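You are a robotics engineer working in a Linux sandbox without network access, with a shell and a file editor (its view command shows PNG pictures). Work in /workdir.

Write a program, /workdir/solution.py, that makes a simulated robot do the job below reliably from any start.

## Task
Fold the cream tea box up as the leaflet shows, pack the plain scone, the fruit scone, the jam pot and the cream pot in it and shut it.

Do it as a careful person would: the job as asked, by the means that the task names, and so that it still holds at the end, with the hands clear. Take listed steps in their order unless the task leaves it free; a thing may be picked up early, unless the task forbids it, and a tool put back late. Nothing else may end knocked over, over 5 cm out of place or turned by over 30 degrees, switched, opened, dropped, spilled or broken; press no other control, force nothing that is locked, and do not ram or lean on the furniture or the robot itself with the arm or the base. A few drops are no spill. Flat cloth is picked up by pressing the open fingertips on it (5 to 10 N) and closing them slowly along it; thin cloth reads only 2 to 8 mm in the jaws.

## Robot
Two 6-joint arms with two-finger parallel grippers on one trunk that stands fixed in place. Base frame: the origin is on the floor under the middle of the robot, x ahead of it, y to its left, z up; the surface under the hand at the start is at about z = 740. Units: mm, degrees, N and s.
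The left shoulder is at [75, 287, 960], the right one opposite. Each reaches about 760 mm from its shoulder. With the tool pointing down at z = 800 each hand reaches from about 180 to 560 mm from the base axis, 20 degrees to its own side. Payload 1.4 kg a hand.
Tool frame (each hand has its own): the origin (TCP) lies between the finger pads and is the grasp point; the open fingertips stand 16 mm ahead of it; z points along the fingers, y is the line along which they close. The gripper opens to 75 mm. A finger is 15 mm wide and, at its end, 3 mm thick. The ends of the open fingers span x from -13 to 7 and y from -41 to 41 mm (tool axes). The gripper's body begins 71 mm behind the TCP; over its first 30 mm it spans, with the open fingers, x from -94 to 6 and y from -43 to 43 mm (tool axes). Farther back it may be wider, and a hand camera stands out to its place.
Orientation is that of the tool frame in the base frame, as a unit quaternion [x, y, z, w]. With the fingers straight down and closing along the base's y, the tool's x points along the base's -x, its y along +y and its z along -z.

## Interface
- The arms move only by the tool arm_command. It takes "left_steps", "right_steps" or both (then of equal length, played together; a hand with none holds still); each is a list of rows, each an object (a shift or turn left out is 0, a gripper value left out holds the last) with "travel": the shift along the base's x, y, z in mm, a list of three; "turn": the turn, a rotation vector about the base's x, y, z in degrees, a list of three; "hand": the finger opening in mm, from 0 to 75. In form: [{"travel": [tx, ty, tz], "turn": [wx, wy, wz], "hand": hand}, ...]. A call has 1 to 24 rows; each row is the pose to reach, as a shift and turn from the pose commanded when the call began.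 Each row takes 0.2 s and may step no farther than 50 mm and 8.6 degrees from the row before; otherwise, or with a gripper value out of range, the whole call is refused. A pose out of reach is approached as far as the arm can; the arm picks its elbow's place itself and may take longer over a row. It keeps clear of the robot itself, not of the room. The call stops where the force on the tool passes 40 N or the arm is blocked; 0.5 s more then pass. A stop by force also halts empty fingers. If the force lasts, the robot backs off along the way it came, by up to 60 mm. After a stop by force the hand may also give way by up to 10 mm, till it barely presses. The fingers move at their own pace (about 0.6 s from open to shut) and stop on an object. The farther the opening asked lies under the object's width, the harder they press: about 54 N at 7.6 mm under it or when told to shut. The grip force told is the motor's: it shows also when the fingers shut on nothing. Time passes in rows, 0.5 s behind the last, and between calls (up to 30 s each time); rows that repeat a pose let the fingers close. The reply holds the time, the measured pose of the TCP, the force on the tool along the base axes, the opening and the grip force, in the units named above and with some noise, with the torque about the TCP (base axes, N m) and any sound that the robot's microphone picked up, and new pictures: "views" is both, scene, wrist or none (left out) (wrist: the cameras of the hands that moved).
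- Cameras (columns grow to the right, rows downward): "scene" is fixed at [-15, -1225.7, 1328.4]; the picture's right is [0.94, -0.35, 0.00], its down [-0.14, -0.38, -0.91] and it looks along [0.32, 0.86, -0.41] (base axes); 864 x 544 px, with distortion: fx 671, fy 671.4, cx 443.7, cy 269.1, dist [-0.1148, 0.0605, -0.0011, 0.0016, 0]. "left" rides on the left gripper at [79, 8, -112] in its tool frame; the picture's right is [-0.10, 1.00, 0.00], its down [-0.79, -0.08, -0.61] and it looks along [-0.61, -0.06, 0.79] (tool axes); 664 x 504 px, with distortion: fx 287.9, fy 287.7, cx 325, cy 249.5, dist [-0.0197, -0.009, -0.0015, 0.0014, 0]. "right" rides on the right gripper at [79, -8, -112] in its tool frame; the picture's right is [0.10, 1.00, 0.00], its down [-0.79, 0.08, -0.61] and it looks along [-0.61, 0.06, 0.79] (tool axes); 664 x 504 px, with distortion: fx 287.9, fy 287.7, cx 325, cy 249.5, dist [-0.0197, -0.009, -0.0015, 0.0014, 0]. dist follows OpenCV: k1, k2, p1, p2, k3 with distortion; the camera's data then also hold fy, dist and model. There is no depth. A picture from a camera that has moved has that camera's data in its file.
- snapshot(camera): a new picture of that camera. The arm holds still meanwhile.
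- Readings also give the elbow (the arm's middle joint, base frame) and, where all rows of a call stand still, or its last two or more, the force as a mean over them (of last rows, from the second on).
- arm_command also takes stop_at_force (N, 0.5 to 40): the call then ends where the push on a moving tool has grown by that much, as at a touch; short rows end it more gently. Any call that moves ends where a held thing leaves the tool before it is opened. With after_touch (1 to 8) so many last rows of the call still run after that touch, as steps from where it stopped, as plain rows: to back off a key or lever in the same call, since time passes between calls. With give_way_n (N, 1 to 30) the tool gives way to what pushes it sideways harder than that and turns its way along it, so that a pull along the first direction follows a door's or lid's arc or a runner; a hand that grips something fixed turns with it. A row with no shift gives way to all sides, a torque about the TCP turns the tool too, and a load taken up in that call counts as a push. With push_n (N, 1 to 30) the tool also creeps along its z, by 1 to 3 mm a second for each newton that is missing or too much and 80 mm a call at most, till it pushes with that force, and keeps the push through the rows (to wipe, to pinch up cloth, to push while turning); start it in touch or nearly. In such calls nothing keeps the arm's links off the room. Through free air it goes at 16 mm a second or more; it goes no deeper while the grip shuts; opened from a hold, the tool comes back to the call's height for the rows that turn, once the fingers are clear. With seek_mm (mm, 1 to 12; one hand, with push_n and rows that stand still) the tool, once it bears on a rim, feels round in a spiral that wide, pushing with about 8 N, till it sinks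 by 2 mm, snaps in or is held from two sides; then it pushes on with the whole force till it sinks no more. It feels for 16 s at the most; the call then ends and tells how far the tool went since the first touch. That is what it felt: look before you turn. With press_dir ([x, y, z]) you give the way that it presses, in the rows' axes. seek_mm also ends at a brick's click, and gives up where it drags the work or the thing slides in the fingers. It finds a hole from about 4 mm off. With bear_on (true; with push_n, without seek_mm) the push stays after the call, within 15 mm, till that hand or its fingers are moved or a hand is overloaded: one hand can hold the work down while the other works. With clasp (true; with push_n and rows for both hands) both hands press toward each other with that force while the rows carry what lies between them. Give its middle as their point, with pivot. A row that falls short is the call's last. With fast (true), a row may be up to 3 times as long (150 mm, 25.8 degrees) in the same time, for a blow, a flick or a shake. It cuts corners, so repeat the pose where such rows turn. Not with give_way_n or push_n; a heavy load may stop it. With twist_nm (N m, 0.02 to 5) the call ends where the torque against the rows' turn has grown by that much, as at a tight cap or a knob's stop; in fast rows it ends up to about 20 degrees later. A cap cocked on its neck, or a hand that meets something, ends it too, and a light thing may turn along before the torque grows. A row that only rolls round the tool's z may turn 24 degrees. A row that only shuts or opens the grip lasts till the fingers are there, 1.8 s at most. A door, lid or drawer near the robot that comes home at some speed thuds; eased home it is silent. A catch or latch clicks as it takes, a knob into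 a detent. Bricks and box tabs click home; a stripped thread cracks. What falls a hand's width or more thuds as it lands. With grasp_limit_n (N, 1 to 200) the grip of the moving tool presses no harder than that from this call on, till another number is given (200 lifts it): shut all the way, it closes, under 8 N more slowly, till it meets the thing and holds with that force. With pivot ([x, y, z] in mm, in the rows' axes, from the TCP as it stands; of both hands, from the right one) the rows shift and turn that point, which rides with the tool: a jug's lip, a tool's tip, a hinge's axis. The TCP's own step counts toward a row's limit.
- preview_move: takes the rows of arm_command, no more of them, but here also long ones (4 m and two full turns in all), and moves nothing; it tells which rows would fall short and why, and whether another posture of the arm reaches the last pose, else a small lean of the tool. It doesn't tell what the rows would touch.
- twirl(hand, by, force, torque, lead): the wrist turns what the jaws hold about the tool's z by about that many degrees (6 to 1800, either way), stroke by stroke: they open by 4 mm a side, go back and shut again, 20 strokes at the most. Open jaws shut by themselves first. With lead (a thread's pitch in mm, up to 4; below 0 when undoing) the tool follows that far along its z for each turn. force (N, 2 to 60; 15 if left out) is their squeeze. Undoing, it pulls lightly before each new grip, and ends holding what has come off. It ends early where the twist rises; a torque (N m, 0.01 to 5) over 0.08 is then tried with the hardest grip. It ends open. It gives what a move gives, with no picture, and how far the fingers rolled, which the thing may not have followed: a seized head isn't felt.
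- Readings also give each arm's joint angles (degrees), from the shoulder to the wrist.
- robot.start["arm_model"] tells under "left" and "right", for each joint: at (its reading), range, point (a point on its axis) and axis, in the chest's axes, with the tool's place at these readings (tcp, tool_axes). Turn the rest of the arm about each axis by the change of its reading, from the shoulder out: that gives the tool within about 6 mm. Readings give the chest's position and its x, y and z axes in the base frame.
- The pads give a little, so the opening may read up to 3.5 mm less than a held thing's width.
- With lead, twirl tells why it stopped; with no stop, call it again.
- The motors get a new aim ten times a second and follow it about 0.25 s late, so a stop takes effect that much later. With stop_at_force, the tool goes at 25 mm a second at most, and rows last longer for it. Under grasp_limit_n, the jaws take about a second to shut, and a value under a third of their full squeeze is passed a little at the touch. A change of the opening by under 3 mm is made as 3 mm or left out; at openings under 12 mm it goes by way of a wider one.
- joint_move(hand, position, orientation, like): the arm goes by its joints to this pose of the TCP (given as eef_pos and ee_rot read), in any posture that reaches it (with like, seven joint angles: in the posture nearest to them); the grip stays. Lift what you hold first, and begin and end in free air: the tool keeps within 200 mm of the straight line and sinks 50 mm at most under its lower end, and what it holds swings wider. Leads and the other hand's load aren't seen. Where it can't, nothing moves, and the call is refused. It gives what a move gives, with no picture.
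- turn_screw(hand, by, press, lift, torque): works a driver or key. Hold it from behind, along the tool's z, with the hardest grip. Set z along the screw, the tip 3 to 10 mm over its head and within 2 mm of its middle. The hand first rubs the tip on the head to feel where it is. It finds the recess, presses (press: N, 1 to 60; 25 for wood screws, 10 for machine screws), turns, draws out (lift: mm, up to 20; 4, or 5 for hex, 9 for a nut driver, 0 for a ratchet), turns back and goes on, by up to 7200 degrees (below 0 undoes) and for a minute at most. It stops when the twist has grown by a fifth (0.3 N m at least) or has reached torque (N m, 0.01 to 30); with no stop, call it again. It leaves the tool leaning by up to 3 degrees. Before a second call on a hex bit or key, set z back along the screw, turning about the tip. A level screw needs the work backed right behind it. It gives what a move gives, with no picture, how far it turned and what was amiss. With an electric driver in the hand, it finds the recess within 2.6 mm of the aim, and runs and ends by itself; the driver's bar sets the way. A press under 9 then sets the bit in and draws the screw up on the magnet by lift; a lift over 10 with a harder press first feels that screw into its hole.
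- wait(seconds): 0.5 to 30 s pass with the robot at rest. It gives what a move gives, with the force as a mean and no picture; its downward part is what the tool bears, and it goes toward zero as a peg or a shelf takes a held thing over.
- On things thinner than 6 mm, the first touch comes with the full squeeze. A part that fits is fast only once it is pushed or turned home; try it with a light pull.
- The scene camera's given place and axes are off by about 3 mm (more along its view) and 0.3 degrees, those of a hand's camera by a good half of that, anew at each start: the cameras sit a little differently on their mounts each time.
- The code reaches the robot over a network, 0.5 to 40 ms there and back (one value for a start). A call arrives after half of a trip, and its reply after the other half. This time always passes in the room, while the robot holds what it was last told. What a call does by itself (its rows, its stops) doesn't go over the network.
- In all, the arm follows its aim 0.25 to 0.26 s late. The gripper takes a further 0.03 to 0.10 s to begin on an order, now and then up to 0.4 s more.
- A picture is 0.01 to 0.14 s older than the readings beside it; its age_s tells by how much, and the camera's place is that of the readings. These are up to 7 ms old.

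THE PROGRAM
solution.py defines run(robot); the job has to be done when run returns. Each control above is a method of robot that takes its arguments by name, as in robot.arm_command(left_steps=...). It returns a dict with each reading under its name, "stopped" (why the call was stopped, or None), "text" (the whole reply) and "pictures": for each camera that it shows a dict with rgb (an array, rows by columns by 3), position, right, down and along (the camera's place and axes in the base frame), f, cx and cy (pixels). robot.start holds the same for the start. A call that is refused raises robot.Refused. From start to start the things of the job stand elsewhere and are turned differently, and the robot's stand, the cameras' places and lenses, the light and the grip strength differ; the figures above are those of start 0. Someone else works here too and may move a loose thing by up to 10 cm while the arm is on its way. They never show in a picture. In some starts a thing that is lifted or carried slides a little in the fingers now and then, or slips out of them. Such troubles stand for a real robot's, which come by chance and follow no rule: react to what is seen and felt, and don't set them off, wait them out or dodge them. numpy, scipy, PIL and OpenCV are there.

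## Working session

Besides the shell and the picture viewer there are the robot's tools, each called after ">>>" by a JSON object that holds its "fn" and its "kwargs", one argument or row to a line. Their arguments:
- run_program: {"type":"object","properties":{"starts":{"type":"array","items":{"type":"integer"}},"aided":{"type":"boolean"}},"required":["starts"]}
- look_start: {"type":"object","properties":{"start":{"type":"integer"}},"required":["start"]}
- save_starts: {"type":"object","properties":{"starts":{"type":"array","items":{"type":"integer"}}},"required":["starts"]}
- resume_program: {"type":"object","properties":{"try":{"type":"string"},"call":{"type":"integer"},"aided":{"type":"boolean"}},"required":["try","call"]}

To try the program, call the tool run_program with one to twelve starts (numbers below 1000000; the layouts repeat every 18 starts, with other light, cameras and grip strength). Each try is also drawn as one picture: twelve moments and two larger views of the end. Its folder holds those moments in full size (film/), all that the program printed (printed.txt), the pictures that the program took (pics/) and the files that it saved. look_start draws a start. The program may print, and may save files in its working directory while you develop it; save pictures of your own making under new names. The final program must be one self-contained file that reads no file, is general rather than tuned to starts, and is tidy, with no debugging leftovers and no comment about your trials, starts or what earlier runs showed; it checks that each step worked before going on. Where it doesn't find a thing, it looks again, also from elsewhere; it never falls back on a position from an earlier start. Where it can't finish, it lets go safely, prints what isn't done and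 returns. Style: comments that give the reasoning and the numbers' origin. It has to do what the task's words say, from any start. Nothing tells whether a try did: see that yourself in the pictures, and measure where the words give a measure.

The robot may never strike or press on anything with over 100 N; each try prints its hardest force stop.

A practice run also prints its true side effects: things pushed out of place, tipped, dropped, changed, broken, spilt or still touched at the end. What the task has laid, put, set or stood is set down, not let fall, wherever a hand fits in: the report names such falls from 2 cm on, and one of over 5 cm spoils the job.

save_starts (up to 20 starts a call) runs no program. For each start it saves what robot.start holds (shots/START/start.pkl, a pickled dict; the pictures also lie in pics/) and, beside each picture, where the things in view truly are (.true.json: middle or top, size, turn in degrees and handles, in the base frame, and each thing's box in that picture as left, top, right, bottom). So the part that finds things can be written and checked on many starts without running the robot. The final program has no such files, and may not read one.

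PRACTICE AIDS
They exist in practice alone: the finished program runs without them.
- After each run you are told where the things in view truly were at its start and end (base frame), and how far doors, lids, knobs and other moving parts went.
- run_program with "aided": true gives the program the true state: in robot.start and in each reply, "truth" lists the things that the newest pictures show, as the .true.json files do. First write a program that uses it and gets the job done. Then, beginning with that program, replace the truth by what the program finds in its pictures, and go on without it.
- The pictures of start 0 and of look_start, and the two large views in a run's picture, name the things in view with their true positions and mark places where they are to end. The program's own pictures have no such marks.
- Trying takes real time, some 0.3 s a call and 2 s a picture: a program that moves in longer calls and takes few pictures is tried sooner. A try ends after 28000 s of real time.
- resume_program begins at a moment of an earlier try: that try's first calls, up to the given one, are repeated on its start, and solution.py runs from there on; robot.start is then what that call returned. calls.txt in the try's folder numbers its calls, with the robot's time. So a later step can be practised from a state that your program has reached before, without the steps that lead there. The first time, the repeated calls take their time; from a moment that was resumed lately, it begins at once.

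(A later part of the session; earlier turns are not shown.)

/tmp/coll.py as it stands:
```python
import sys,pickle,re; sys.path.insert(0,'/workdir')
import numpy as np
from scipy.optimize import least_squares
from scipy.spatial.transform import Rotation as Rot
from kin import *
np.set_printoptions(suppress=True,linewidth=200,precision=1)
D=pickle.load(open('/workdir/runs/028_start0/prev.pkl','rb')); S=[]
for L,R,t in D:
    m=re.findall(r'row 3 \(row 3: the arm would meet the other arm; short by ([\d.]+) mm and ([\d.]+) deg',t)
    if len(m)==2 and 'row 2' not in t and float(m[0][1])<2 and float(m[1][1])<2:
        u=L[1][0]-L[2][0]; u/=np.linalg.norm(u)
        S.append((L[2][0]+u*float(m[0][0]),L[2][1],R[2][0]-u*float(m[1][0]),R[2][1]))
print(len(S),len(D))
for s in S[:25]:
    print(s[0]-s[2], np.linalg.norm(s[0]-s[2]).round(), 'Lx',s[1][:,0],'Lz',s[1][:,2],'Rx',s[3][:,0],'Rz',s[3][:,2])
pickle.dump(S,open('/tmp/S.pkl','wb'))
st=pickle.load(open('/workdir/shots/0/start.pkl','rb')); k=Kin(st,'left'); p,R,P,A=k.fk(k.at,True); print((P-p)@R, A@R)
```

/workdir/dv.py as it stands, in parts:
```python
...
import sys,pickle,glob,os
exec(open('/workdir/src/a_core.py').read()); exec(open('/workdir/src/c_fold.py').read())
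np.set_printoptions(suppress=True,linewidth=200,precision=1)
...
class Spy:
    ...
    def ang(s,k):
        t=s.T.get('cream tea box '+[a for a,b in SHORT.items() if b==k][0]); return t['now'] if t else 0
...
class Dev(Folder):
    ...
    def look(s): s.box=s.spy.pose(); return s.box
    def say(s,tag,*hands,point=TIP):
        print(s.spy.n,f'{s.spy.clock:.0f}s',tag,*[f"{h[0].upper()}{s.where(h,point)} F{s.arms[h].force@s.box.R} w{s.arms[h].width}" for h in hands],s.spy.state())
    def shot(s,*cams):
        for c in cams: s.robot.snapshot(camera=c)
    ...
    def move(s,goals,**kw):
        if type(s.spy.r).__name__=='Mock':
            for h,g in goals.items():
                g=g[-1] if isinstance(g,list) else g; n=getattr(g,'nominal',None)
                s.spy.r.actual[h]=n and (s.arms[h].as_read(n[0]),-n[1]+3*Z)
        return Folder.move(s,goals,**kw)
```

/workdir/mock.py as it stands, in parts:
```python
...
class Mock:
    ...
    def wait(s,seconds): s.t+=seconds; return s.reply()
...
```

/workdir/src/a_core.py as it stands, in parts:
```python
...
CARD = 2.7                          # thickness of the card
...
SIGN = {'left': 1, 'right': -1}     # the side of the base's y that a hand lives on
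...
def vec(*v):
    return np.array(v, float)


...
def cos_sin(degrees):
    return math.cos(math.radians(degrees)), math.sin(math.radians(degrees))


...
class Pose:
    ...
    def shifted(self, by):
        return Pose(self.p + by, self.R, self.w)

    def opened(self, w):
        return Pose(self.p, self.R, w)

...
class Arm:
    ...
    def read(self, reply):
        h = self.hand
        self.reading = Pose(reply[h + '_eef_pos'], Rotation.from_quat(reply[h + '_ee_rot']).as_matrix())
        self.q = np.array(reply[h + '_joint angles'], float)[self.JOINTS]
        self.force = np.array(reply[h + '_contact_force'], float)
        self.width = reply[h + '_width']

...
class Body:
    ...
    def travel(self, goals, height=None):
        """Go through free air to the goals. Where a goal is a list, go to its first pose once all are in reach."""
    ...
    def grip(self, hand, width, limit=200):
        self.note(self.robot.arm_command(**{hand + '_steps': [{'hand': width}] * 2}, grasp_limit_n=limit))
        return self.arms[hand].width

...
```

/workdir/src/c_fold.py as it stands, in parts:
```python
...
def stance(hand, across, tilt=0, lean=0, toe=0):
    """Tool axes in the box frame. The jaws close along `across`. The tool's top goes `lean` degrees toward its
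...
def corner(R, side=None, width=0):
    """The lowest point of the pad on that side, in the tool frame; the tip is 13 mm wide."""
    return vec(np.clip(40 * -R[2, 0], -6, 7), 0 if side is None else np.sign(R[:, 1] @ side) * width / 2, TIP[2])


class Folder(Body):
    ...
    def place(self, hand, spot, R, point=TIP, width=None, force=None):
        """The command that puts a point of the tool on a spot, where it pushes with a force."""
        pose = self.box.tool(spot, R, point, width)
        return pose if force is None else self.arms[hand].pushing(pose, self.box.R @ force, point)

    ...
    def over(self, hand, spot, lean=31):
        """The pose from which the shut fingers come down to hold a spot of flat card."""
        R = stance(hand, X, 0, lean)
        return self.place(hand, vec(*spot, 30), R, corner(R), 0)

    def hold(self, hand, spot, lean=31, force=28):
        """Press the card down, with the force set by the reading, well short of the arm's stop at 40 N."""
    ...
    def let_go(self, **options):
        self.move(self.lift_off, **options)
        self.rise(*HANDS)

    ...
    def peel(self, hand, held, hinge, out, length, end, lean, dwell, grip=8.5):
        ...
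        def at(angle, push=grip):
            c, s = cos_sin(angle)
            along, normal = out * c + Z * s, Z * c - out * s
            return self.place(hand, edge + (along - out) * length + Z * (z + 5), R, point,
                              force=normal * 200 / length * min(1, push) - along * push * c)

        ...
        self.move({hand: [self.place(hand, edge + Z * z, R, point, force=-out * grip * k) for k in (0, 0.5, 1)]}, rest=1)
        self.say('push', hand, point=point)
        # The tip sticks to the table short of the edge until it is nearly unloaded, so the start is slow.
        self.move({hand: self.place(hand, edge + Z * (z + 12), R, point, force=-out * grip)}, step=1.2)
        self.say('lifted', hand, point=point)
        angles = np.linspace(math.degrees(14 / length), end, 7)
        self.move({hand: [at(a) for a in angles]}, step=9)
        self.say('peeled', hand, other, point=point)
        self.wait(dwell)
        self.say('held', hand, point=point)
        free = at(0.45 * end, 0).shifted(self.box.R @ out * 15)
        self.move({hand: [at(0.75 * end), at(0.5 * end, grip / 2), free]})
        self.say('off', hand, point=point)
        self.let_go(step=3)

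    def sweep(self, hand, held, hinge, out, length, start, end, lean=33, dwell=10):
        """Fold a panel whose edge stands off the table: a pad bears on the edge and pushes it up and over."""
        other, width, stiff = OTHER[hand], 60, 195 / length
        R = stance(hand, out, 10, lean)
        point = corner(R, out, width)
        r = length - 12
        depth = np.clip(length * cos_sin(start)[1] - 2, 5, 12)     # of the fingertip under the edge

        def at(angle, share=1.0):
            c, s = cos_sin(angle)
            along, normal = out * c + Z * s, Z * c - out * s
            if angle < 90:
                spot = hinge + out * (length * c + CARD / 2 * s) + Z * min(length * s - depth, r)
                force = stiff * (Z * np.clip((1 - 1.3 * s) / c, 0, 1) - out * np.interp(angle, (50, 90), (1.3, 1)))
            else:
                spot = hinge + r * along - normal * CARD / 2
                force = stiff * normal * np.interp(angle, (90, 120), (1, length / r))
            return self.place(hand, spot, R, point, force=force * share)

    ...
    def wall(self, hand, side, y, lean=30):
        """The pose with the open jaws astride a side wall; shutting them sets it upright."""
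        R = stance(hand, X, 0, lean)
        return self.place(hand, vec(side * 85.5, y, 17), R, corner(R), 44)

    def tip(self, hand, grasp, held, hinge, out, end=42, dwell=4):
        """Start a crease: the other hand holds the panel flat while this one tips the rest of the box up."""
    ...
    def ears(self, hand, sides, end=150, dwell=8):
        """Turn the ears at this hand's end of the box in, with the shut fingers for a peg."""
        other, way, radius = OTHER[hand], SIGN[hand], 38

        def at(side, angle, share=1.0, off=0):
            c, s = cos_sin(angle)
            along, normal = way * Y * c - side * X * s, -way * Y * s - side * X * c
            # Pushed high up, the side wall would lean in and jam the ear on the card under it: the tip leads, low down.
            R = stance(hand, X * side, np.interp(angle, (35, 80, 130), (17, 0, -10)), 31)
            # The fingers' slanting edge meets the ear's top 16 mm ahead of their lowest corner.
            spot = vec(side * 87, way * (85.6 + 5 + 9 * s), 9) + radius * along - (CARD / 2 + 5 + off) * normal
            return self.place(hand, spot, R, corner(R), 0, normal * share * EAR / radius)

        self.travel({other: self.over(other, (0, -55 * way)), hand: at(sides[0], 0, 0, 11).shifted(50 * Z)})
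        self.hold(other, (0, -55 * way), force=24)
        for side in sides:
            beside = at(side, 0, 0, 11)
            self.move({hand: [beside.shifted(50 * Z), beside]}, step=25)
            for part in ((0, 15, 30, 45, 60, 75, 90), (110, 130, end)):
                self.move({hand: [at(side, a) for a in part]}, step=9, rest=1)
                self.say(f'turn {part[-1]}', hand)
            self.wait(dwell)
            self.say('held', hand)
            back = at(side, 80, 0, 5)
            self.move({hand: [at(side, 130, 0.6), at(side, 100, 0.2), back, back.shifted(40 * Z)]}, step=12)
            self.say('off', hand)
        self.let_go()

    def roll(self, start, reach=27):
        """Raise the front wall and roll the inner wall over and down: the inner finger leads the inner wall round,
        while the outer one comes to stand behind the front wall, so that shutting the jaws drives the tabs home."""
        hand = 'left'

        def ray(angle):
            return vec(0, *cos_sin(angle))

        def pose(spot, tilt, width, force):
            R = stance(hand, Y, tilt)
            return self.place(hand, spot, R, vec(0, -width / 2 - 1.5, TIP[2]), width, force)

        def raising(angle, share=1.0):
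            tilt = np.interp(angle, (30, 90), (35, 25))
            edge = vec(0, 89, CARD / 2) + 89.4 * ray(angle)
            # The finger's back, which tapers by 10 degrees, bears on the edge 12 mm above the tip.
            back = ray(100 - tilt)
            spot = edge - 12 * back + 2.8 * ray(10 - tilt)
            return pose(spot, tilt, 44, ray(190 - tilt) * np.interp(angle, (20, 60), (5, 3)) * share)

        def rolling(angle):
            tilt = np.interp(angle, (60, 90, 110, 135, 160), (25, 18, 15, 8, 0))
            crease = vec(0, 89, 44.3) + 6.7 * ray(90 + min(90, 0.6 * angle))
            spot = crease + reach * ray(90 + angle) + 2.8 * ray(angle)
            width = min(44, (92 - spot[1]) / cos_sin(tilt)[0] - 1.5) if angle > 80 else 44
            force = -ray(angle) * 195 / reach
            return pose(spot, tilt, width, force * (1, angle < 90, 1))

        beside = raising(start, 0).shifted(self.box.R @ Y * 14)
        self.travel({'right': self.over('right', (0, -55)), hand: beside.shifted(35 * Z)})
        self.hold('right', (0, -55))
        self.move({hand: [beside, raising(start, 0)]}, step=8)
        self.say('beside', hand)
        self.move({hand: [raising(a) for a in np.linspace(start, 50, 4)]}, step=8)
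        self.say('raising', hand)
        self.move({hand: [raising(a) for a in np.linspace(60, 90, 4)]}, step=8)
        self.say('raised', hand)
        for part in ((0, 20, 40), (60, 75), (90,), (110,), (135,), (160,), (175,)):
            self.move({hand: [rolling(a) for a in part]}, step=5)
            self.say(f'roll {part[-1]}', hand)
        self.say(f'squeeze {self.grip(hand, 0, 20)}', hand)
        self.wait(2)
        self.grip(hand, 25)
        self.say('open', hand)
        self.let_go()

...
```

>>> {"fn": "resume_program", "kwargs": {
  "try": "046_start0",
  "call": 54,
  "aided": true
}}

```text
start 0: the program crashed; ended at 182 s after 23 calls; force stops 0; side effects: tea carton front is still touched; tea carton right side is still touched; picture: runs/049_start0/film.png
truly, at the start (base frame, mm): cream tea box middle [443.0, 8.0, 741.0], turned 176.0 degrees; plain scone middle [447.0, 347.0, 760.0], turned 157.0 degrees; cream tea box inside top [442.0, 6.0, 743.0], turned 176.0 degrees; fruit scone middle [530.0, 312.0, 760.0], turned -163.0 degrees; jam pot middle [465.0, -460.0, 760.0], turned 110.0 degrees; cream pot middle [380.0, -490.0, 759.0], turned 110.0 degrees; cream tea box right back ear middle [330.0, -95.0, 741.0], turned to 0.0 degrees (shut 90.0, open 0.0); cream tea box right lid wing middle [333.0, -205.0, 741.0], turned to 0.0 degrees (shut 90.0, open 0.0); cream tea box right front ear middle [344.0, 127.0, 741.0], turned to -0.0 degrees (shut 90.0, open 0.0); cream tea box right side middle [337.0, 15.0, 741.0], turned to 0.0 degrees (shut 90.0, open 0.0); cream tea box lid middle [429.0, -208.0, 741.0], turned to 0.0 degrees (shut 90.0, open 0.0); cream tea box back wall middle [436.0, -103.0, 741.0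], turned to -0.0 degrees (shut 90.0, open 0.0); cream tea box front wall middle [450.0, 118.0, 741.0], turned to -0.0 degrees (shut 90.0, open 0.0); cream tea box wall top middle [451.0, 143.0, 741.0], turned to 0.0 degrees (shut 90.0, open 0.0); cream tea box lid flap middle [423.0, -309.0, 741.0], turned to 0.0 degrees (shut 90.0, open 0.0); cream tea box inner wall middle [453.0, 168.0, 741.0], turned to 0.0 degrees (shut 90.0, open 0.0)
truly, at the end (base frame, mm): cream tea box middle [397.0, 43.0, 794.0], turned -180.0 degrees; cream tea box inside top [397.0, 43.0, 797.0], turned -180.0 degrees; fruit scone middle [530.0, 312.0, 760.0], turned -163.0 degrees; jam pot middle [465.0, -460.0, 760.0], turned 110.0 degrees; cream pot middle [380.0, -490.0, 759.0], turned 110.0 degrees; cream tea box front wall middle [396.0, 137.0, 741.0], turned to 36.5 degrees (shut 90.0, open 0.0); cream tea box wall top middle [396.0, 161.0, 741.0], turned to 0.7 degrees (shut 90.0, open 0.0); cream tea box right back ear middle [313.0, -33.0, 877.0], turned to -1.0 degrees (shut 90.0, open 0.0); cream tea box inner wall middle [396.0, 186.0, 742.0], turned to -0.0 degrees (shut 90.0, open 0.0); cream tea box right front ear middle [339.0, 125.0, 761.0], turned to 90.6 degrees (shut 90.0, open 0.0); cream tea box right side middle [313.0, 56.0, 812.0], turned to 89.1 degrees (shut 90.0, open 0.0); cream tea box left front ear middle [461.0, 129.0, 767.0], turned to 91.4 degrees (shut 90.0, open 0.0); cream tea box back wall middle [397.0, -46.0, 860.0], turned to -1.7 degrees (shut 90.0, open 0.0); cream tea box left side middle [487.0, 56.0, 811.0], turned to 73.4 degrees (shut 90.0, open 0.0); cream tea box right lid wing middle [302.0, -136.0, 921.0], turned to 1.3 degrees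 (shut 90.0, open 0.0); cream tea box lid middle [398.0, -133.0, 919.0], turned to -0.8 degrees (shut 90.0, open 0.0)
truly, parts that move: cream tea box right back ear turns from 90 (shut) to 0 (open) degrees: 0 at the start, -1 to 0 on the way, -1 at the end; cream tea box right lid wing turns from 90 (shut) to 0 (open) degrees: 0 at the start, 0 to 1.4 on the way, 1.3 at the end; cream tea box right front ear turns from 90 (shut) to 0 (open) degrees: -0 at the start, -1 to 153.8 on the way, 90.6 at the end; cream tea box right side turns from 90 (shut) to 0 (open) degrees: 0 at the start, 0 to 92.1 on the way, 89.1 at the end; cream tea box lid turns from 90 (shut) to 0 (open) degrees: 0 at the start, -0.8 to 0 on the way, -0.8 at the end; cream tea box back wall turns from 90 (shut) to 0 (open) degrees: -0 at the start, -1.7 to 0.2 on the way, -1.7 at the end; cream tea box front wall turns from 90 (shut) to 0 (open) degrees: -0 at the start, -0 to 36.5 on the way, 36.5 at the end; cream tea box wall top turns from 90 (shut) to 0 (open) degrees: 0 at the start, 0 to 0.7 on the way, 0.7 at the end
4 130s hold 20 R[ -7.9 -62.   -4.6] F[-0.9 -1.7 24.5] w0.0 box[395.  24.] 0.6 RS=81 LS=81
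6 134s turn 90 L[54.  94.  15.5] F[ 3.7 -0.1  0.5] w0.0 box[395.  24.] 0.6 RS=81 LS=90 LFE=90
7 136s turn 150 L[72.5 56.6 19.8] F[-1.6  0.7  0.3] w0.0 box[395.  24.] 0.6 RS=81 LS=73 LFE=155
8 145s held L[72.7 56.4 19.8] F[-1.7  0.8  0.5] w0.0 box[395.  24.] 0.6 RS=81 LS=73 LFE=155
9 148s off L[ 54.  111.3  52.6] F[ 2.2 -0.9 -1.7] w0.0 box[395.  24.] 0.6 RS=81 LS=73 LFE=92
11 154s turn 90 L[-48.7  95.3  15.9] F[-2.3  2.1  2.5] w0.0 box[395.  24.] 0.6 RS=92 LS=73 RFE=86 LFE=92
12 156s turn 150 L[-67.7  58.8  14.3] F[1.8 1.  0.4] w0.0 box[395.  24.] 0.6 RS=78 LS=73 RFE=154 LFE=92
13 164s held L[-67.9  58.8  14.3] F[ 1.4  0.3 -0.6] w0.0 box[395.  24.] 0.6 RS=78 LS=73 RFE=154 LFE=92
14 167s off L[-50.3 109.3  53.1] F[ 1.1 -0.4 -0.9] w0.0 box[395.  24.] 0.6 RS=77 LS=73 RFE=91 LFE=92
16 170s ears box[395.  24.] 0.6 RS=77 LS=73 RFE=91 LFE=92
20 176s grasp 2.2 R[-83.1 -53.2  20.9] F[-1.1 -1.1  0.1] w2.2 box[397.  26.] 0.0 RS=89 LS=73 RFE=91 LFE=92
22 179s hold 24 L[-10.2 117.3  -3.6] F[ 2.1  0.3 26.3] w0.0 box[397.  26.] 0.6 RS=89 LS=73 RFE=91 LFE=92
   ! 23 arm_command ['right hand out of reach, approached as far as the arm can: row 12 (row 12: the arm would meet the other arm; short by 3.0 mm and 1.0 degrees)']
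Traceback (most recent call last):
  File "solution.py", line 6, in run
    d.tip('right',d.wall('right',-1,-60,33),(0,110),vec(0,89,CARD/2),Y,38); d.look(); d.say('tipped')
    ~~~~~^^^^^^^^^^^^^^^^^^^^^^^^^^^^^^^^^^^^^^^^^^^^^^^^^^^^^^^^^^^^^^^^^
  File "<string>", line 155, in tip
  File "<string>", line 56, in move
  File "<string>", line 223, in move
<run_path>.Trouble: the right hand could not get there
```

```bash
cd /workdir; cat > solution.py <<'E'
def run(robot):
    exec(open('/workdir/dv.py').read(),globals())
    d=Dev(robot); A=lambda k,m=0:max(m,d.spy.ang(k))
    d.tip('right',d.wall('right',-1,-62,34),(5,112),vec(0,89,CARD/2),Y,33); d.look(); d.say('tipped')
    if type(robot).__name__!='Mock' and A('FW')<8: return
    d.roll(A('FW',10)); d.look(); d.say('rolled'); d.shot('scene')
E
python3 mock.py 395 24 0.6 2>&1 | grep -v '^[0-9]'; sed -n 68,72p runs/049_start0/calls.txt
```

```text
worst [18. 78.  3.] time 49.400000000000006
68 166.6 s arm_command
69 168.4 s arm_command
70 169.5 s arm_command
71 169.6 s preview_move
72 171.4 s arm_command
```

>>> {"fn": "resume_program", "kwargs": {
  "try": "049_start0",
  "call": 70,
  "aided": true
}}

```text
start 0: the program crashed; ended at 204 s after 19 calls; force stops 1, the hardest at 40 N; side effects: tea carton is still touched; picture: runs/050_start0/film.png
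truly, at the start (base frame, mm): cream tea box middle [443.0, 8.0, 741.0], turned 176.0 degrees; plain scone middle [447.0, 347.0, 760.0], turned 157.0 degrees; cream tea box inside top [442.0, 6.0, 743.0], turned 176.0 degrees; fruit scone middle [530.0, 312.0, 760.0], turned -163.0 degrees; jam pot middle [465.0, -460.0, 760.0], turned 110.0 degrees; cream pot middle [380.0, -490.0, 759.0], turned 110.0 degrees; cream tea box right back ear middle [330.0, -95.0, 741.0], turned to 0.0 degrees (shut 90.0, open 0.0); cream tea box right lid wing middle [333.0, -205.0, 741.0], turned to 0.0 degrees (shut 90.0, open 0.0); cream tea box right front ear middle [344.0, 127.0, 741.0], turned to -0.0 degrees (shut 90.0, open 0.0); cream tea box right side middle [337.0, 15.0, 741.0], turned to 0.0 degrees (shut 90.0, open 0.0); cream tea box lid middle [429.0, -208.0, 741.0], turned to 0.0 degrees (shut 90.0, open 0.0); cream tea box back wall middle [436.0, -103.0, 741.0], turned to -0.0 degrees (shut 90.0, open 0.0); cream tea box front wall middle [450.0, 118.0, 741.0], turned to -0.0 degrees (shut 90.0, open 0.0); cream tea box wall top middle [451.0, 143.0, 741.0], turned to 0.0 degrees (shut 90.0, open 0.0); cream tea box lid flap middle [423.0, -309.0, 741.0], turned to 0.0 degrees (shut 90.0, open 0.0); cream tea box inner wall middle [453.0, 168.0, 741.0], turned to 0.0 degrees (shut 90.0, open 0.0)
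truly, at the end (base frame, mm): cream tea box middle [396.0, 27.0, 741.0], turned -180.0 degrees; cream tea box inside top [396.0, 25.0, 743.0], turned -180.0 degrees; fruit scone middle [530.0, 312.0, 760.0], turned -163.0 degrees; jam pot middle [465.0, -460.0, 760.0], turned 110.0 degrees; cream pot middle [380.0, -490.0, 759.0], turned 110.0 degrees; cream tea box inner wall middle [395.0, 185.0, 758.0], turned to -0.0 degrees (shut 90.0, open 0.0); cream tea box back wall middle [397.0, -84.0, 741.0], turned to 0.1 degrees (shut 90.0, open 0.0); cream tea box wall top middle [395.0, 161.0, 752.0], turned to 0.8 degrees (shut 90.0, open 0.0); cream tea box right back ear middle [309.0, -84.0, 763.0], turned to -0.9 degrees (shut 90.0, open 0.0); cream tea box front wall middle [395.0, 137.0, 746.0], turned to 12.7 degrees (shut 90.0, open 0.0); cream tea box right side middle [308.0, 26.0, 763.0], turned to 80.9 degrees (shut 90.0, open 0.0); cream tea box left back ear middle [487.0, -83.0, 762.0], turned to -0.9 degrees (shut 90.0, open 0.0); cream tea box left side middle [486.0, 27.0, 762.0], turned to 73.4 degrees (shut 90.0, open 0.0); scone tray middle [488.0, 329.0, 745.0], turned -113.0 degrees; cream tea box right front ear middle [335.0, 112.0, 767.0], turned to 90.7 degrees (shut 90.0, open 0.0); cream tea box left front ear middle [460.0, 112.0, 770.0], turned to 91.5 degrees (shut 90.0, open 0.0)
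truly, parts that move: cream tea box right back ear turns from 90 (shut) to 0 (open) degrees: 0 at the start, -1 to 0 on the way, -0.9 at the end; cream tea box right lid wing turns from 90 (shut) to 0 (open) degrees: 0 at the start, 0 to 1.4 on the way, 1.3 at the end; cream tea box right front ear turns from 90 (shut) to 0 (open) degrees: -0 at the start, -1 to 153.8 on the way, 90.7 at the end; cream tea box right side turns from 90 (shut) to 0 (open) degrees: 0 at the start, 0 to 92.1 on the way, 80.9 at the end; cream tea box lid turns from 90 (shut) to 0 (open) degrees: 0 at the start, -0.8 to 0.1 on the way, 0 at the end; cream tea box back wall turns from 90 (shut) to 0 (open) degrees: -0 at the start, -1.7 to 0.2 on the way, 0.1 at the end; cream tea box front wall turns from 90 (shut) to 0 (open) degrees: -0 at the start, -0.1 to 32.9 on the way, 12.7 at the end; cream tea box wall top turns from 90 (shut) to 0 (open) degrees: 0 at the start, 0 to 0.9 on the way, 0.8 at the end
4 176s grasp 2.2 R[-84.8 -56.1  22.3] F[1.  0.5 1.4] w2.2 box[396.  24.] 0.0 RS=89 LS=73 RFE=91 LFE=92
6 179s hold 22 L[ -4.1 118.2  -3. ] F[ 0.9  0.1 27.3] w0.0 box[396.  24.] 0.0 RS=89 LS=73 RFE=91 LFE=92
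7 182s tipped R[-84.7 -22.3  97.8] F[-0.8 -2.5 -4.3] w2.2 L[ -4.3 111.7   0.5] F[ 0.2  0.4 24.7] w0.0 box[396.  39.] 0.6 z790 tilt33 RS=89 LS=73 RFE=91 LFE=92 FW=33 BW=-2
10 190s down R[-84.5 -56.5  22.5] F[ 1.4 -0.   0.4] w2.2 box[395.  25.] 0.6 RS=89 LS=73 RFE=91 LFE=92 FW=13
13 194s tipped box[395.  25.] 0.6 RS=81 LS=73 RFE=91 LFE=92 FW=13
17 200s hold 26 R[-11.  -64.1  -7.2] F[ 1.9  1.7 26.3] w0.0 box[395.  25.] 0.6 RS=81 LS=73 RFE=91 LFE=92 FW=13
18 202s beside L[ -2.4 202.8   7.2] F[ 1.2 17.8 29.9] w43.6 box[395.  25.] 0.6 RS=81 LS=73 RFE=91 LFE=92 FW=13
   ! 19 arm_command ['stops so far: 1, the hardest at 40 N', 'stopped in row 4 (left hand): the force on the tool passed its limit at 40 N (the readings are from after the stop); the commanded pose is now the measured one']
Traceback (most recent call last):
  File "solution.py", line 6, in run
    d.roll(A('FW',10)); d.look(); d.say('rolled'); d.shot('scene')
    ~~~~~~^^^^^^^^^^^^
  File "<string>", line 227, in roll
  File "<string>", line 56, in move
  File "<string>", line 223, in move
<run_path>.Trouble: stopped in row 4 (left hand): the force on the tool passed its limit at 40 N (the readings are from after the stop); the commanded pose is now the measured one
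```

```bash
cd /workdir; python3 - <<'E'
s=open('src/c_fold.py').read()
s=s.replace("return pose(spot, tilt, 44, ray(190 - tilt)","return pose(spot, tilt, np.interp(angle, (50, 90), (0, 44)), ray(190 - tilt)")
s=s.replace("np.linspace(60, 90, 4)","np.linspace(62, 90, 6)")
open('src/c_fold.py','w').write(s)
E
cat > solution.py <<'E'
def run(robot):
    exec(open('/workdir/dv.py').read(),globals())
    d=Dev(robot); A=lambda k,m=0:max(m,d.spy.ang(k))
    d.roll(A('FW',10)); d.look(); d.say('rolled'); d.shot('scene')
E
python3 mock.py 395 24 0.6 2>&1 | grep -v '^[0-9]'
```

```text
worst [18. 99.  3.] time 27.299999999999997
```

>>> {"fn": "resume_program", "kwargs": {
  "try": "050_start0",
  "call": 83,
  "aided": true
}}

```text
start 0: the program ran to its end; ended at 224 s after 20 calls; force stops 0; side effects: tea carton front is still touched; tea carton inner is still touched; picture: runs/051_start0/film.png
truly, at the start (base frame, mm): cream tea box middle [443.0, 8.0, 741.0], turned 176.0 degrees; plain scone middle [447.0, 347.0, 760.0], turned 157.0 degrees; cream tea box inside top [442.0, 6.0, 743.0], turned 176.0 degrees; fruit scone middle [530.0, 312.0, 760.0], turned -163.0 degrees; jam pot middle [465.0, -460.0, 760.0], turned 110.0 degrees; cream pot middle [380.0, -490.0, 759.0], turned 110.0 degrees; cream tea box right back ear middle [330.0, -95.0, 741.0], turned to 0.0 degrees (shut 90.0, open 0.0); cream tea box right lid wing middle [333.0, -205.0, 741.0], turned to 0.0 degrees (shut 90.0, open 0.0); cream tea box right front ear middle [344.0, 127.0, 741.0], turned to -0.0 degrees (shut 90.0, open 0.0); cream tea box right side middle [337.0, 15.0, 741.0], turned to 0.0 degrees (shut 90.0, open 0.0); cream tea box lid middle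 [429.0, -208.0, 741.0], turned to 0.0 degrees (shut 90.0, open 0.0); cream tea box back wall middle [436.0, -103.0, 741.0], turned to -0.0 degrees (shut 90.0, open 0.0); cream tea box front wall middle [450.0, 118.0, 741.0], turned to -0.0 degrees (shut 90.0, open 0.0); cream tea box wall top middle [451.0, 143.0, 741.0], turned to 0.0 degrees (shut 90.0, open 0.0); cream tea box lid flap middle [423.0, -309.0, 741.0], turned to 0.0 degrees (shut 90.0, open 0.0); cream tea box inner wall middle [453.0, 168.0, 741.0], turned to 0.0 degrees (shut 90.0, open 0.0)
truly, at the end (base frame, mm): cream tea box middle [396.0, 32.0, 775.0], turned -180.0 degrees; plain scone middle [447.0, 347.0, 760.0], turned 157.0 degrees; cream tea box inside top [396.0, 30.0, 776.0], turned -180.0 degrees; jam pot middle [465.0, -460.0, 760.0], turned 110.0 degrees; cream pot middle [380.0, -490.0, 759.0], turned 110.0 degrees; cream tea box wall top middle [395.0, 114.0, 832.0], turned to 43.5 degrees (shut 90.0, open 0.0); cream tea box inner wall middle [395.0, 101.0, 816.0], turned to 101.4 degrees (shut 90.0, open 0.0); cream tea box front wall middle [395.0, 119.0, 809.0], turned to 87.1 degrees (shut 90.0, open 0.0); cream tea box right front ear middle [337.0, 114.0, 809.0], turned to 89.3 degrees (shut 90.0, open 0.0); cream tea box left front ear middle [453.0, 115.0, 809.0], turned to 89.2 degrees (shut 90.0, open 0.0); cream tea box back wall middle [397.0, -77.0, 760.0], turned to 1.4 degrees (shut 90.0, open 0.0); cream tea box left back ear middle [482.0, -79.0, 781.0], turned to -0.9 degrees (shut 90.0, open 0.0); cream tea box right back ear middle [311.0, -80.0, 781.0], turned to -0.9 degrees (shut 90.0, open 0.0); cream tea box left side middle [481.0, 30.0, 796.0],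 turned to 86.7 degrees (shut 90.0, open 0.0); cream tea box right side middle [311.0, 29.0, 796.0], turned to 86.8 degrees (shut 90.0, open 0.0); cream tea box lid middle [398.0, -183.0, 751.0], turned to 1.8 degrees (shut 90.0, open 0.0)
truly, parts that move: cream tea box right back ear turns from 90 (shut) to 0 (open) degrees: 0 at the start, -1 to 0 on the way, -0.9 at the end; cream tea box right lid wing turns from 90 (shut) to 0 (open) degrees: 0 at the start, 0 to 1.3 on the way, 1.3 at the end; cream tea box right front ear turns from 90 (shut) to 0 (open) degrees: -0 at the start, -0 to 123.5 on the way, 89.3 at the end; cream tea box right side turns from 90 (shut) to 0 (open) degrees: 0 at the start, 0 to 89.3 on the way, 86.8 at the end; cream tea box lid turns from 90 (shut) to 0 (open) degrees: 0 at the start, 0 to 1.8 on the way, 1.8 at the end; cream tea box back wall turns from 90 (shut) to 0 (open) degrees: -0 at the start, -1.7 to 1.4 on the way, 1.4 at the end; cream tea box front wall turns from 90 (shut) to 0 (open) degrees: -0 at the start, -0.1 to 94.5 on the way, 87.1 at the end; cream tea box wall top turns from 90 (shut) to 0 (open) degrees: 0 at the start, 0 to 59.1 on the way, 43.5 at the end
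4 201s hold 25 R[ -8.5 -64.1  -6.8] F[ 1.3  1.2 26. ] w0.0 box[395.  25.] 0.6 RS=81 LS=73 RFE=91 LFE=92 FW=13
5 202s beside L[ -0.3 177.1   8.4] F[0.4 0.1 0.8] w0.0 box[395.  25.] 0.6 RS=81 LS=73 RFE=91 LFE=92 FW=13
6 205s raising L[ -0.5 141.8  60.7] F[-1.8  0.7 -1.2] w0.0 box[395.  25.] 0.6 RS=81 LS=73 RFE=91 LFE=92 FW=44 WT=8 IW=7
7 207s raised L[ -0.4 105.   72.9] F[-1.4  0.5 -0.2] w44.1 box[395.  25.] 0.6 RS=81 LS=73 RFE=91 LFE=92 FW=88 WT=7 IW=6
8 209s roll 40 L[ 0.6 83.  67.9] F[1.4 1.8 4.2] w44.3 box[395.  25.] 0.6 RS=80 LS=73 RFE=124 LFE=105 FW=94 WT=19 IW=13
9 211s roll 75 L[ 0.6 75.  51.4] F[-0.9 -1.3  5.1] w44.5 box[395.  25.] 0.6 RS=80 LS=75 RFE=111 LFE=110 FW=93 WT=49 IW=13
10 212s roll 90 L[ 0.  71.9 46.8] F[-1.3 -1.3  8. ] w36.0 box[395.  25.] 0.6 RS=82 LS=79 RFE=106 LFE=113 FW=92 WT=59 IW=15
11 212s roll 110 L[-0.6 71.2 40.6] F[-0.2  0.2 14.1] w36.5 box[395.  25.] 0.6 RS=83 LS=82 RFE=106 LFE=114 FW=92 WT=57 IW=31
12 214s roll 135 L[-2.  73.1 37.9] F[ 1.   5.2 25.5] w31.0 box[395.  25.] 0.6 RS=84 LS=85 RFE=104 LFE=113 FW=92 WT=48 IW=51
13 214s roll 160 L[-1.4 80.3 23.5] F[-3.4  1.6  4.5] w20.2 box[395.  25.] 0.6 RS=86 LS=86 RFE=89 LFE=89 FW=88 WT=54 IW=99
14 216s roll 175 L[-0.3 83.9 22.2] F[0.2 0.1 4.5] w14.8 box[395.  25.] 0.6 RS=87 LS=87 RFE=90 LFE=90 FW=89 WT=55 IW=111
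15 217s squeeze 8.6 L[-0.5 85.5 21.8] F[0.4 0.2 4.4] w8.6 box[395.  25.] 0.6 RS=88 LS=88 RFE=90 LFE=90 FW=91 WT=57 IW=122
17 220s open L[-0.4 83.5 21.3] F[-1.3 -1.4  3.5] w24.7 box[395.  25.] 0.6 RS=87 LS=87 RFE=89 LFE=89 FW=88 WT=49 IW=107
19 224s rolled box[396.  32.] 0.6 z775 tilt8 RS=87 LS=87 RFE=89 LFE=89 FW=87 WT=44 IW=101
```

```bash
cd /workdir
python3 - <<'E'
s=open('src/c_fold.py').read()
s=s.replace("6.7 * ray(90 + min(90, 0.6 * angle))","6.7 * ray(90 + min(90, 0.8 * angle))")
s=s.replace('''        self.say(f'squeeze {self.grip(hand, 0, 20)}', hand)
        self.wait(2)
        self.grip(hand, 25)
''','''        self.say(f'squeeze {self.grip(hand, 0, 10)}', hand)
        for down in (4, 8):
            self.move({hand: rolling(175).opened(None).shifted(-down * Z)}, step=2, rest=1)
            self.say(f'down {down}', hand)
        self.say(f'squeeze {self.grip(hand, 0, 25)}', hand)
        self.wait(2)
        self.move({hand: rolling(175).opened(None).shifted(5 * Z)})
        self.grip(hand, 50)
''')
s=s.replace("    def roll(self",'''    def nudge(self, hand, side):
        R = stance(hand, X, 0, 31)
        spots = [vec(side * x, SIGN[hand] * 65, z) for x, z in ((116, 60), (116, 22), (84, 22), (110, 22), (110, 60))]
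        self.move({hand: [self.place(hand, spot, R, corner(R), 0) for spot in spots[:3]]}, step=14, rest=1)
        self.say('nudge', hand)
        self.move({hand: [self.place(hand, spot, R, corner(R), 0) for spot in spots[3:]]}, step=14)

    def roll(self''')
open('src/c_fold.py','w').write(s)
E
cat > solution.py <<'E'
def run(robot):
    exec(open('/workdir/dv.py').read(),globals())
    d=Dev(robot); A=lambda k,m=0:max(m,d.spy.ang(k))
    d.travel({'right':d.over('right',(0,-55)),'left':d.over('left',(116,65)).shifted(30*Z)}); d.hold('right',(0,-55))
    d.nudge('left',1); d.let_go(); d.look(); d.say('nudged')
    d.roll(A('FW',10)); d.look(); d.say('rolled'); d.shot('scene')
E
python3 mock.py 395 24 0.6 2>&1 | grep -v '^[0-9]'
```

```text
worst [12. 99.  3.] time 44.39999999999999
```

>>> {"fn": "resume_program", "kwargs": {
  "try": "050_start0",
  "call": 83,
  "aided": true
}}

```text
start 0: the program crashed; ended at 227 s after 22 calls; force stops 1, the hardest at 40 N; side effects: tea carton is still touched; tea carton inner is still touched; picture: runs/052_start0/film.png
truly, at the start (base frame, mm): cream tea box middle [443.0, 8.0, 741.0], turned 176.0 degrees; plain scone middle [447.0, 347.0, 760.0], turned 157.0 degrees; cream tea box inside top [442.0, 6.0, 743.0], turned 176.0 degrees; fruit scone middle [530.0, 312.0, 760.0], turned -163.0 degrees; jam pot middle [465.0, -460.0, 760.0], turned 110.0 degrees; cream pot middle [380.0, -490.0, 759.0], turned 110.0 degrees; cream tea box right back ear middle [330.0, -95.0, 741.0], turned to 0.0 degrees (shut 90.0, open 0.0); cream tea box right lid wing middle [333.0, -205.0, 741.0], turned to 0.0 degrees (shut 90.0, open 0.0); cream tea box right front ear middle [344.0, 127.0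, 741.0], turned to -0.0 degrees (shut 90.0, open 0.0); cream tea box right side middle [337.0, 15.0, 741.0], turned to 0.0 degrees (shut 90.0, open 0.0); cream tea box lid middle [429.0, -208.0, 741.0], turned to 0.0 degrees (shut 90.0, open 0.0); cream tea box back wall middle [436.0, -103.0, 741.0], turned to -0.0 degrees (shut 90.0, open 0.0); cream tea box front wall middle [450.0, 118.0, 741.0], turned to -0.0 degrees (shut 90.0, open 0.0); cream tea box wall top middle [451.0, 143.0, 741.0], turned to 0.0 degrees (shut 90.0, open 0.0); cream tea box lid flap middle [423.0, -309.0, 741.0], turned to 0.0 degrees (shut 90.0, open 0.0); cream tea box inner wall middle [453.0, 168.0, 741.0], turned to 0.0 degrees (shut 90.0, open 0.0)
truly, at the end (base frame, mm): cream tea box middle [395.0, 25.0, 741.0], turned -180.0 degrees; plain scone middle [447.0, 347.0, 760.0], turned 157.0 degrees; cream tea box inside top [395.0, 23.0, 743.0], turned -180.0 degrees; fruit scone middle [530.0, 312.0, 760.0], turned -163.0 degrees; jam pot middle [465.0, -460.0, 760.0], turned 110.0 degrees; cream pot middle [380.0, -490.0, 759.0], turned 110.0 degrees; cream tea box wall top middle [394.0, 109.0, 787.0], turned to 51.4 degrees (shut 90.0, open 0.0); cream tea box inner wall middle [394.0, 86.0, 786.0], turned to 42.2 degrees (shut 90.0, open 0.0); cream tea box front wall middle [394.0, 113.0, 763.0], turned to 92.1 degrees (shut 90.0, open 0.0); cream tea box back wall middle [395.0, -86.0, 742.0], turned to 0.2 degrees (shut 90.0, open 0.0); cream tea box right front ear middle [333.0, 102.0, 766.0], turned to 107.6 degrees (shut 90.0, open 0.0); cream tea box left front ear middle [455.0, 102.0, 766.0], turned to 108.2 degrees (shut 90.0, open 0.0); cream tea box right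 back ear middle [308.0, -86.0, 763.0], turned to -0.9 degrees (shut 90.0, open 0.0); cream tea box left back ear middle [482.0, -85.0, 763.0], turned to -0.9 degrees (shut 90.0, open 0.0); cream tea box right side middle [308.0, 24.0, 763.0], turned to 83.2 degrees (shut 90.0, open 0.0); cream tea box left side middle [481.0, 25.0, 763.0], turned to 83.3 degrees (shut 90.0, open 0.0)
truly, parts that move: cream tea box right back ear turns from 90 (shut) to 0 (open) degrees: 0 at the start, -0.9 to 0 on the way, -0.9 at the end; cream tea box right lid wing turns from 90 (shut) to 0 (open) degrees: 0 at the start, 0 to 1.3 on the way, 1.3 at the end; cream tea box right front ear turns from 90 (shut) to 0 (open) degrees: -0 at the start, -0 to 109 on the way, 107.6 at the end; cream tea box right side turns from 90 (shut) to 0 (open) degrees: 0 at the start, 0 to 83.2 on the way, 83.2 at the end; cream tea box lid turns from 90 (shut) to 0 (open) degrees: 0 at the start, -0.2 to 0 on the way, -0.2 at the end; cream tea box back wall turns from 90 (shut) to 0 (open) degrees: -0 at the start, -0.1 to 0.2 on the way, 0.2 at the end; cream tea box front wall turns from 90 (shut) to 0 (open) degrees: -0 at the start, -0 to 93 on the way, 92.1 at the end; cream tea box wall top turns from 90 (shut) to 0 (open) degrees: 0 at the start, 0 to 58 on the way, 51.4 at the end
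4 199s hold 25 R[ -8.3 -63.6  -6.6] F[ 1.2  0.5 25.8] w0.0 box[395.  25.] 0.6 RS=81 LS=73 RFE=91 LFE=92 FW=13
5 201s nudge L[90.1 60.2 27. ] F[ 3.6 -0.   0.1] w0.0 box[395.  25.] 0.6 RS=81 LS=91 RFE=91 LFE=92 FW=13
8 206s nudged box[395.  25.] 0.6 RS=81 LS=81 RFE=91 LFE=92 FW=13
12 212s hold 22 R[ -7.9 -63.2  -5.2] F[ 0.1 -0.8 26.2] w0.0 box[395.  25.] 0.6 RS=81 LS=81 RFE=91 LFE=92 FW=13
13 214s beside L[ -0.9 176.    8.8] F[ 0.9  1.1 -1.3] w0.0 box[395.  25.] 0.6 RS=81 LS=81 RFE=91 LFE=92 FW=13
14 217s raising L[ -0.8 141.7  60.3] F[ 0.   2.2 -1.1] w0.0 box[395.  25.] 0.6 RS=81 LS=81 RFE=91 LFE=92 FW=44 WT=9 IW=8
15 219s raised L[ -0.1 104.   73.2] F[-2.7  1.1  0.8] w44.1 box[395.  25.] 0.6 RS=81 LS=81 RFE=91 LFE=92 FW=89 WT=7 IW=6
16 221s roll 40 L[ 1.1 81.3 65.9] F[3.  1.6 1.9] w44.3 box[395.  25.] 0.6 RS=80 LS=80 RFE=109 LFE=108 FW=93 WT=25 IW=13
17 222s roll 75 L[ 1.4 74.4 49.6] F[-0.3 -0.9  5.6] w44.5 box[395.  25.] 0.6 RS=80 LS=80 RFE=103 LFE=103 FW=92 WT=53 IW=13
18 223s roll 90 L[-0.  70.7 47.4] F[-0.2  1.8 14.8] w36.7 box[395.  25.] 0.6 RS=82 LS=81 RFE=104 LFE=104 FW=92 WT=58 IW=14
19 224s roll 110 L[-2.8 70.8 43.7] F[ 1.2  4.1 27.5] w36.5 box[395.  25.] 0.6 RS=82 LS=82 RFE=104 LFE=104 FW=92 WT=57 IW=18
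20 225s roll 135 L[-3.9 74.1 38.2] F[ 0.7  4.4 28.7] w29.3 box[395.  25.] 0.6 RS=82 LS=82 RFE=109 LFE=108 FW=92 WT=53 IW=34
21 227s roll 160 L[-4.2 76.2 37.2] F[ 2.5  2.6 32.2] w23.2 box[395.  25.] 0.6 RS=83 LS=83 RFE=107 LFE=107 FW=92 WT=42 IW=55
   ! 22 arm_command ['stops so far: 1, the hardest at 40 N', 'stopped in row 1 (left hand): the force on the tool passed its limit at 40 N (the readings are from after the stop); the commanded pose is now the measured one']
Traceback (most recent call last):
  File "solution.py", line 6, in run
    d.roll(A('FW',10)); d.look(); d.say('rolled'); d.shot('scene')
    ~~~~~~^^^^^^^^^^^^
  File "<string>", line 239, in roll
  File "<string>", line 56, in move
  File "<string>", line 223, in move
<run_path>.Trouble: stopped in row 1 (left hand): the force on the tool passed its limit at 40 N (the readings are from after the stop); the commanded pose is now the measured one
```

```bash
cd /workdir
tail -22 runs/023_start0/printed.txt | cut -c1-200
```

```text
35 [-118.7  -59.8   16.8] [-4.2  3.5 -1.5]
      box[430.   6.] z742 -2.9 tilt0 RS=38
45 [-114.1  -60.6   23.3] [-11.2  -3.2   0.4]
      box[431.   6.] z741 -2.3 tilt0 RS=50
60 [-107.7  -60.8   29.8] [-8.5 -2.1  0.2]
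      box[431.   6.] z741 -2.3 tilt0 RS=54
75 [-104.7  -61.    30.8] [-10.5  -2.3   3.6]
      box[431.   6.] z741 -2.3 tilt0 RS=82
90 [-86.8 -59.9  34.8] [-7.  -1.3  2.9]
      box[431.   6.] z741 -2.3 tilt0 RS=106
110 [-71.7 -59.6  32.9] [-3.3  0.6  3.7]
      box[431.   6.] z741 -2.3 tilt0 RS=124
130 [-62.4 -59.4  27.9] [-4.8 -0.1  4.7]
      box[431.   6.] z741 -2.3 tilt0 RS=137 RFE=-4 RBE=-4
150 [-57.4 -59.4  21.2] [-2.9 -1.6 12.2]
      box[431.   6.] z741 -2.3 tilt0 RS=143 RFE=-17 RBE=-17
165 [-59.  -59.7  15.3] [-3.4 -1.4 17.5]
      box[431.   6.] z741 -2.3 tilt0 RS=150 RFE=-36 RBE=-36
180 [-60.8 -60.3   9. ] [-1.4 -2.7 29.3]
      box[431.   6.] z741 -2.3 tilt0 RS=82 RFE=-21 RBE=-21
      box[431.   6.] z741 -2.3 tilt0 RS=81 RFE=-21 RBE=-21
31 wait t=93.1 | R tip[-119.   -62.2   64.4] lag[ 1.8  0.9 -1.1] 0.6d F[ 0.9  0.3 -0.2] w38.9
```

```bash
cd /workdir; python3 - <<'E'
s=open('src/c_fold.py').read()
s=s.replace("force = stiff * normal * np.interp(angle, (90, 120), (1, length / r))","force = stiff * normal * np.interp(angle, (90, 120), (1, length / r)) + normal * extra")
s=s.replace("        def at(angle, share=1.0):\n            c, s = cos_sin(angle)\n            along, normal = out * c + Z * s, Z * c - out * s\n            if angle < 90:","        def at(angle, share=1.0, extra=0):\n            c, s = cos_sin(angle)\n            along, normal = out * c + Z * s, Z * c - out * s\n            if angle < 90:")
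s=s.replace("start, end, lean=33, dwell=10):","start, end, press=0, lean=33, dwell=10):")
s=s.replace('''        self.wait(dwell)
        self.say('held', hand, point=point)
        self.move({hand: [at(end * 0.85''','''        if press:
            self.move({hand: at(end + 9, extra=press)}, step=4, rest=1)
            self.say('pressed', hand, point=point)
        self.wait(dwell)
        self.say('held', hand, point=point)
        self.move({hand: [at(end * 0.85''')
s=s.replace("at(sides[0], 0, 0, 11)","at(sides[0], -15, 0, 9)").replace("beside = at(side, 0, 0, 11)","beside = at(side, -15, 0, 9)").replace("((0, 15, 30,","((-10, 10, 30,").replace("end=150","end=142")
s=s.replace('''            self.say('off', hand)
        self.let_go()

    def nudge''','''            self.say('off', hand)
        if hand == 'left':
            self.nudge(hand, sides[-1])
        self.let_go()

    def nudge''')
s=s.replace("spot = vec(side * 87, way","spot = vec(side * 85.5, way")
open('src/c_fold.py','w').write(s)
E
cat > solution.py <<'E'
def run(robot):
    exec(open('/workdir/dv.py').read(),globals())
    d=Dev(robot); A=lambda k,m=0:max(m,d.spy.ang(k)); real=type(robot).__name__!='Mock'
    d.sweep('left',(0,-55),vec(84,60,CARD/2),X,43,A('LS',70),138,8); d.look()
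    d.sweep('right',(0,55),vec(-84,-60,CARD/2),-X,43,A('RS',70),138,8); d.look(); d.say('near')
    d.ears('left',(-1,1)); d.look(); d.say('ears')
    if real and min(A('LFE'),A('RFE'))<70: return
    d.tip('right',d.wall('right',-1,-62,34),(5,112),vec(0,89,CARD/2),Y,33); d.look(); d.say('tipped')
    if real and A('FW')<8: return
    d.roll(A('FW',10)); d.look(); d.say('rolled'); d.shot('scene')
E
python3 mock.py 395 24 0.6 2>&1 | grep -v '^[0-9]'
```

```text
   ! 34 arm_command ['MOCK row 7 apart/trunk/margin [137. 300.  -2.] at left[513. 145. 817.] right[361. -64. 739.]']
worst [ 7. 42. -2.] time 157.30000000000004
```

```bash
cd /workdir; python3 - <<'E'
s=open('src/c_fold.py').read()
s=s.replace("self.move({hand: [beside.shifted(50 * Z), beside]}, step=25)","self.move({hand: [beside.shifted(43 * Z), beside]}, step=25)").replace("(35, 80, 130), (17, 0, -10)), 31)","(-15, 10, 35, 80, 130), (10, 17, 17, 0, -10)), 31)")
open('src/c_fold.py','w').write(s)
E
python3 mock.py 395 24 0.6 2>&1 | grep -v '^[0-9]'
```

```text
worst [ 7. 65.  3.] time 157.30000000000004
```

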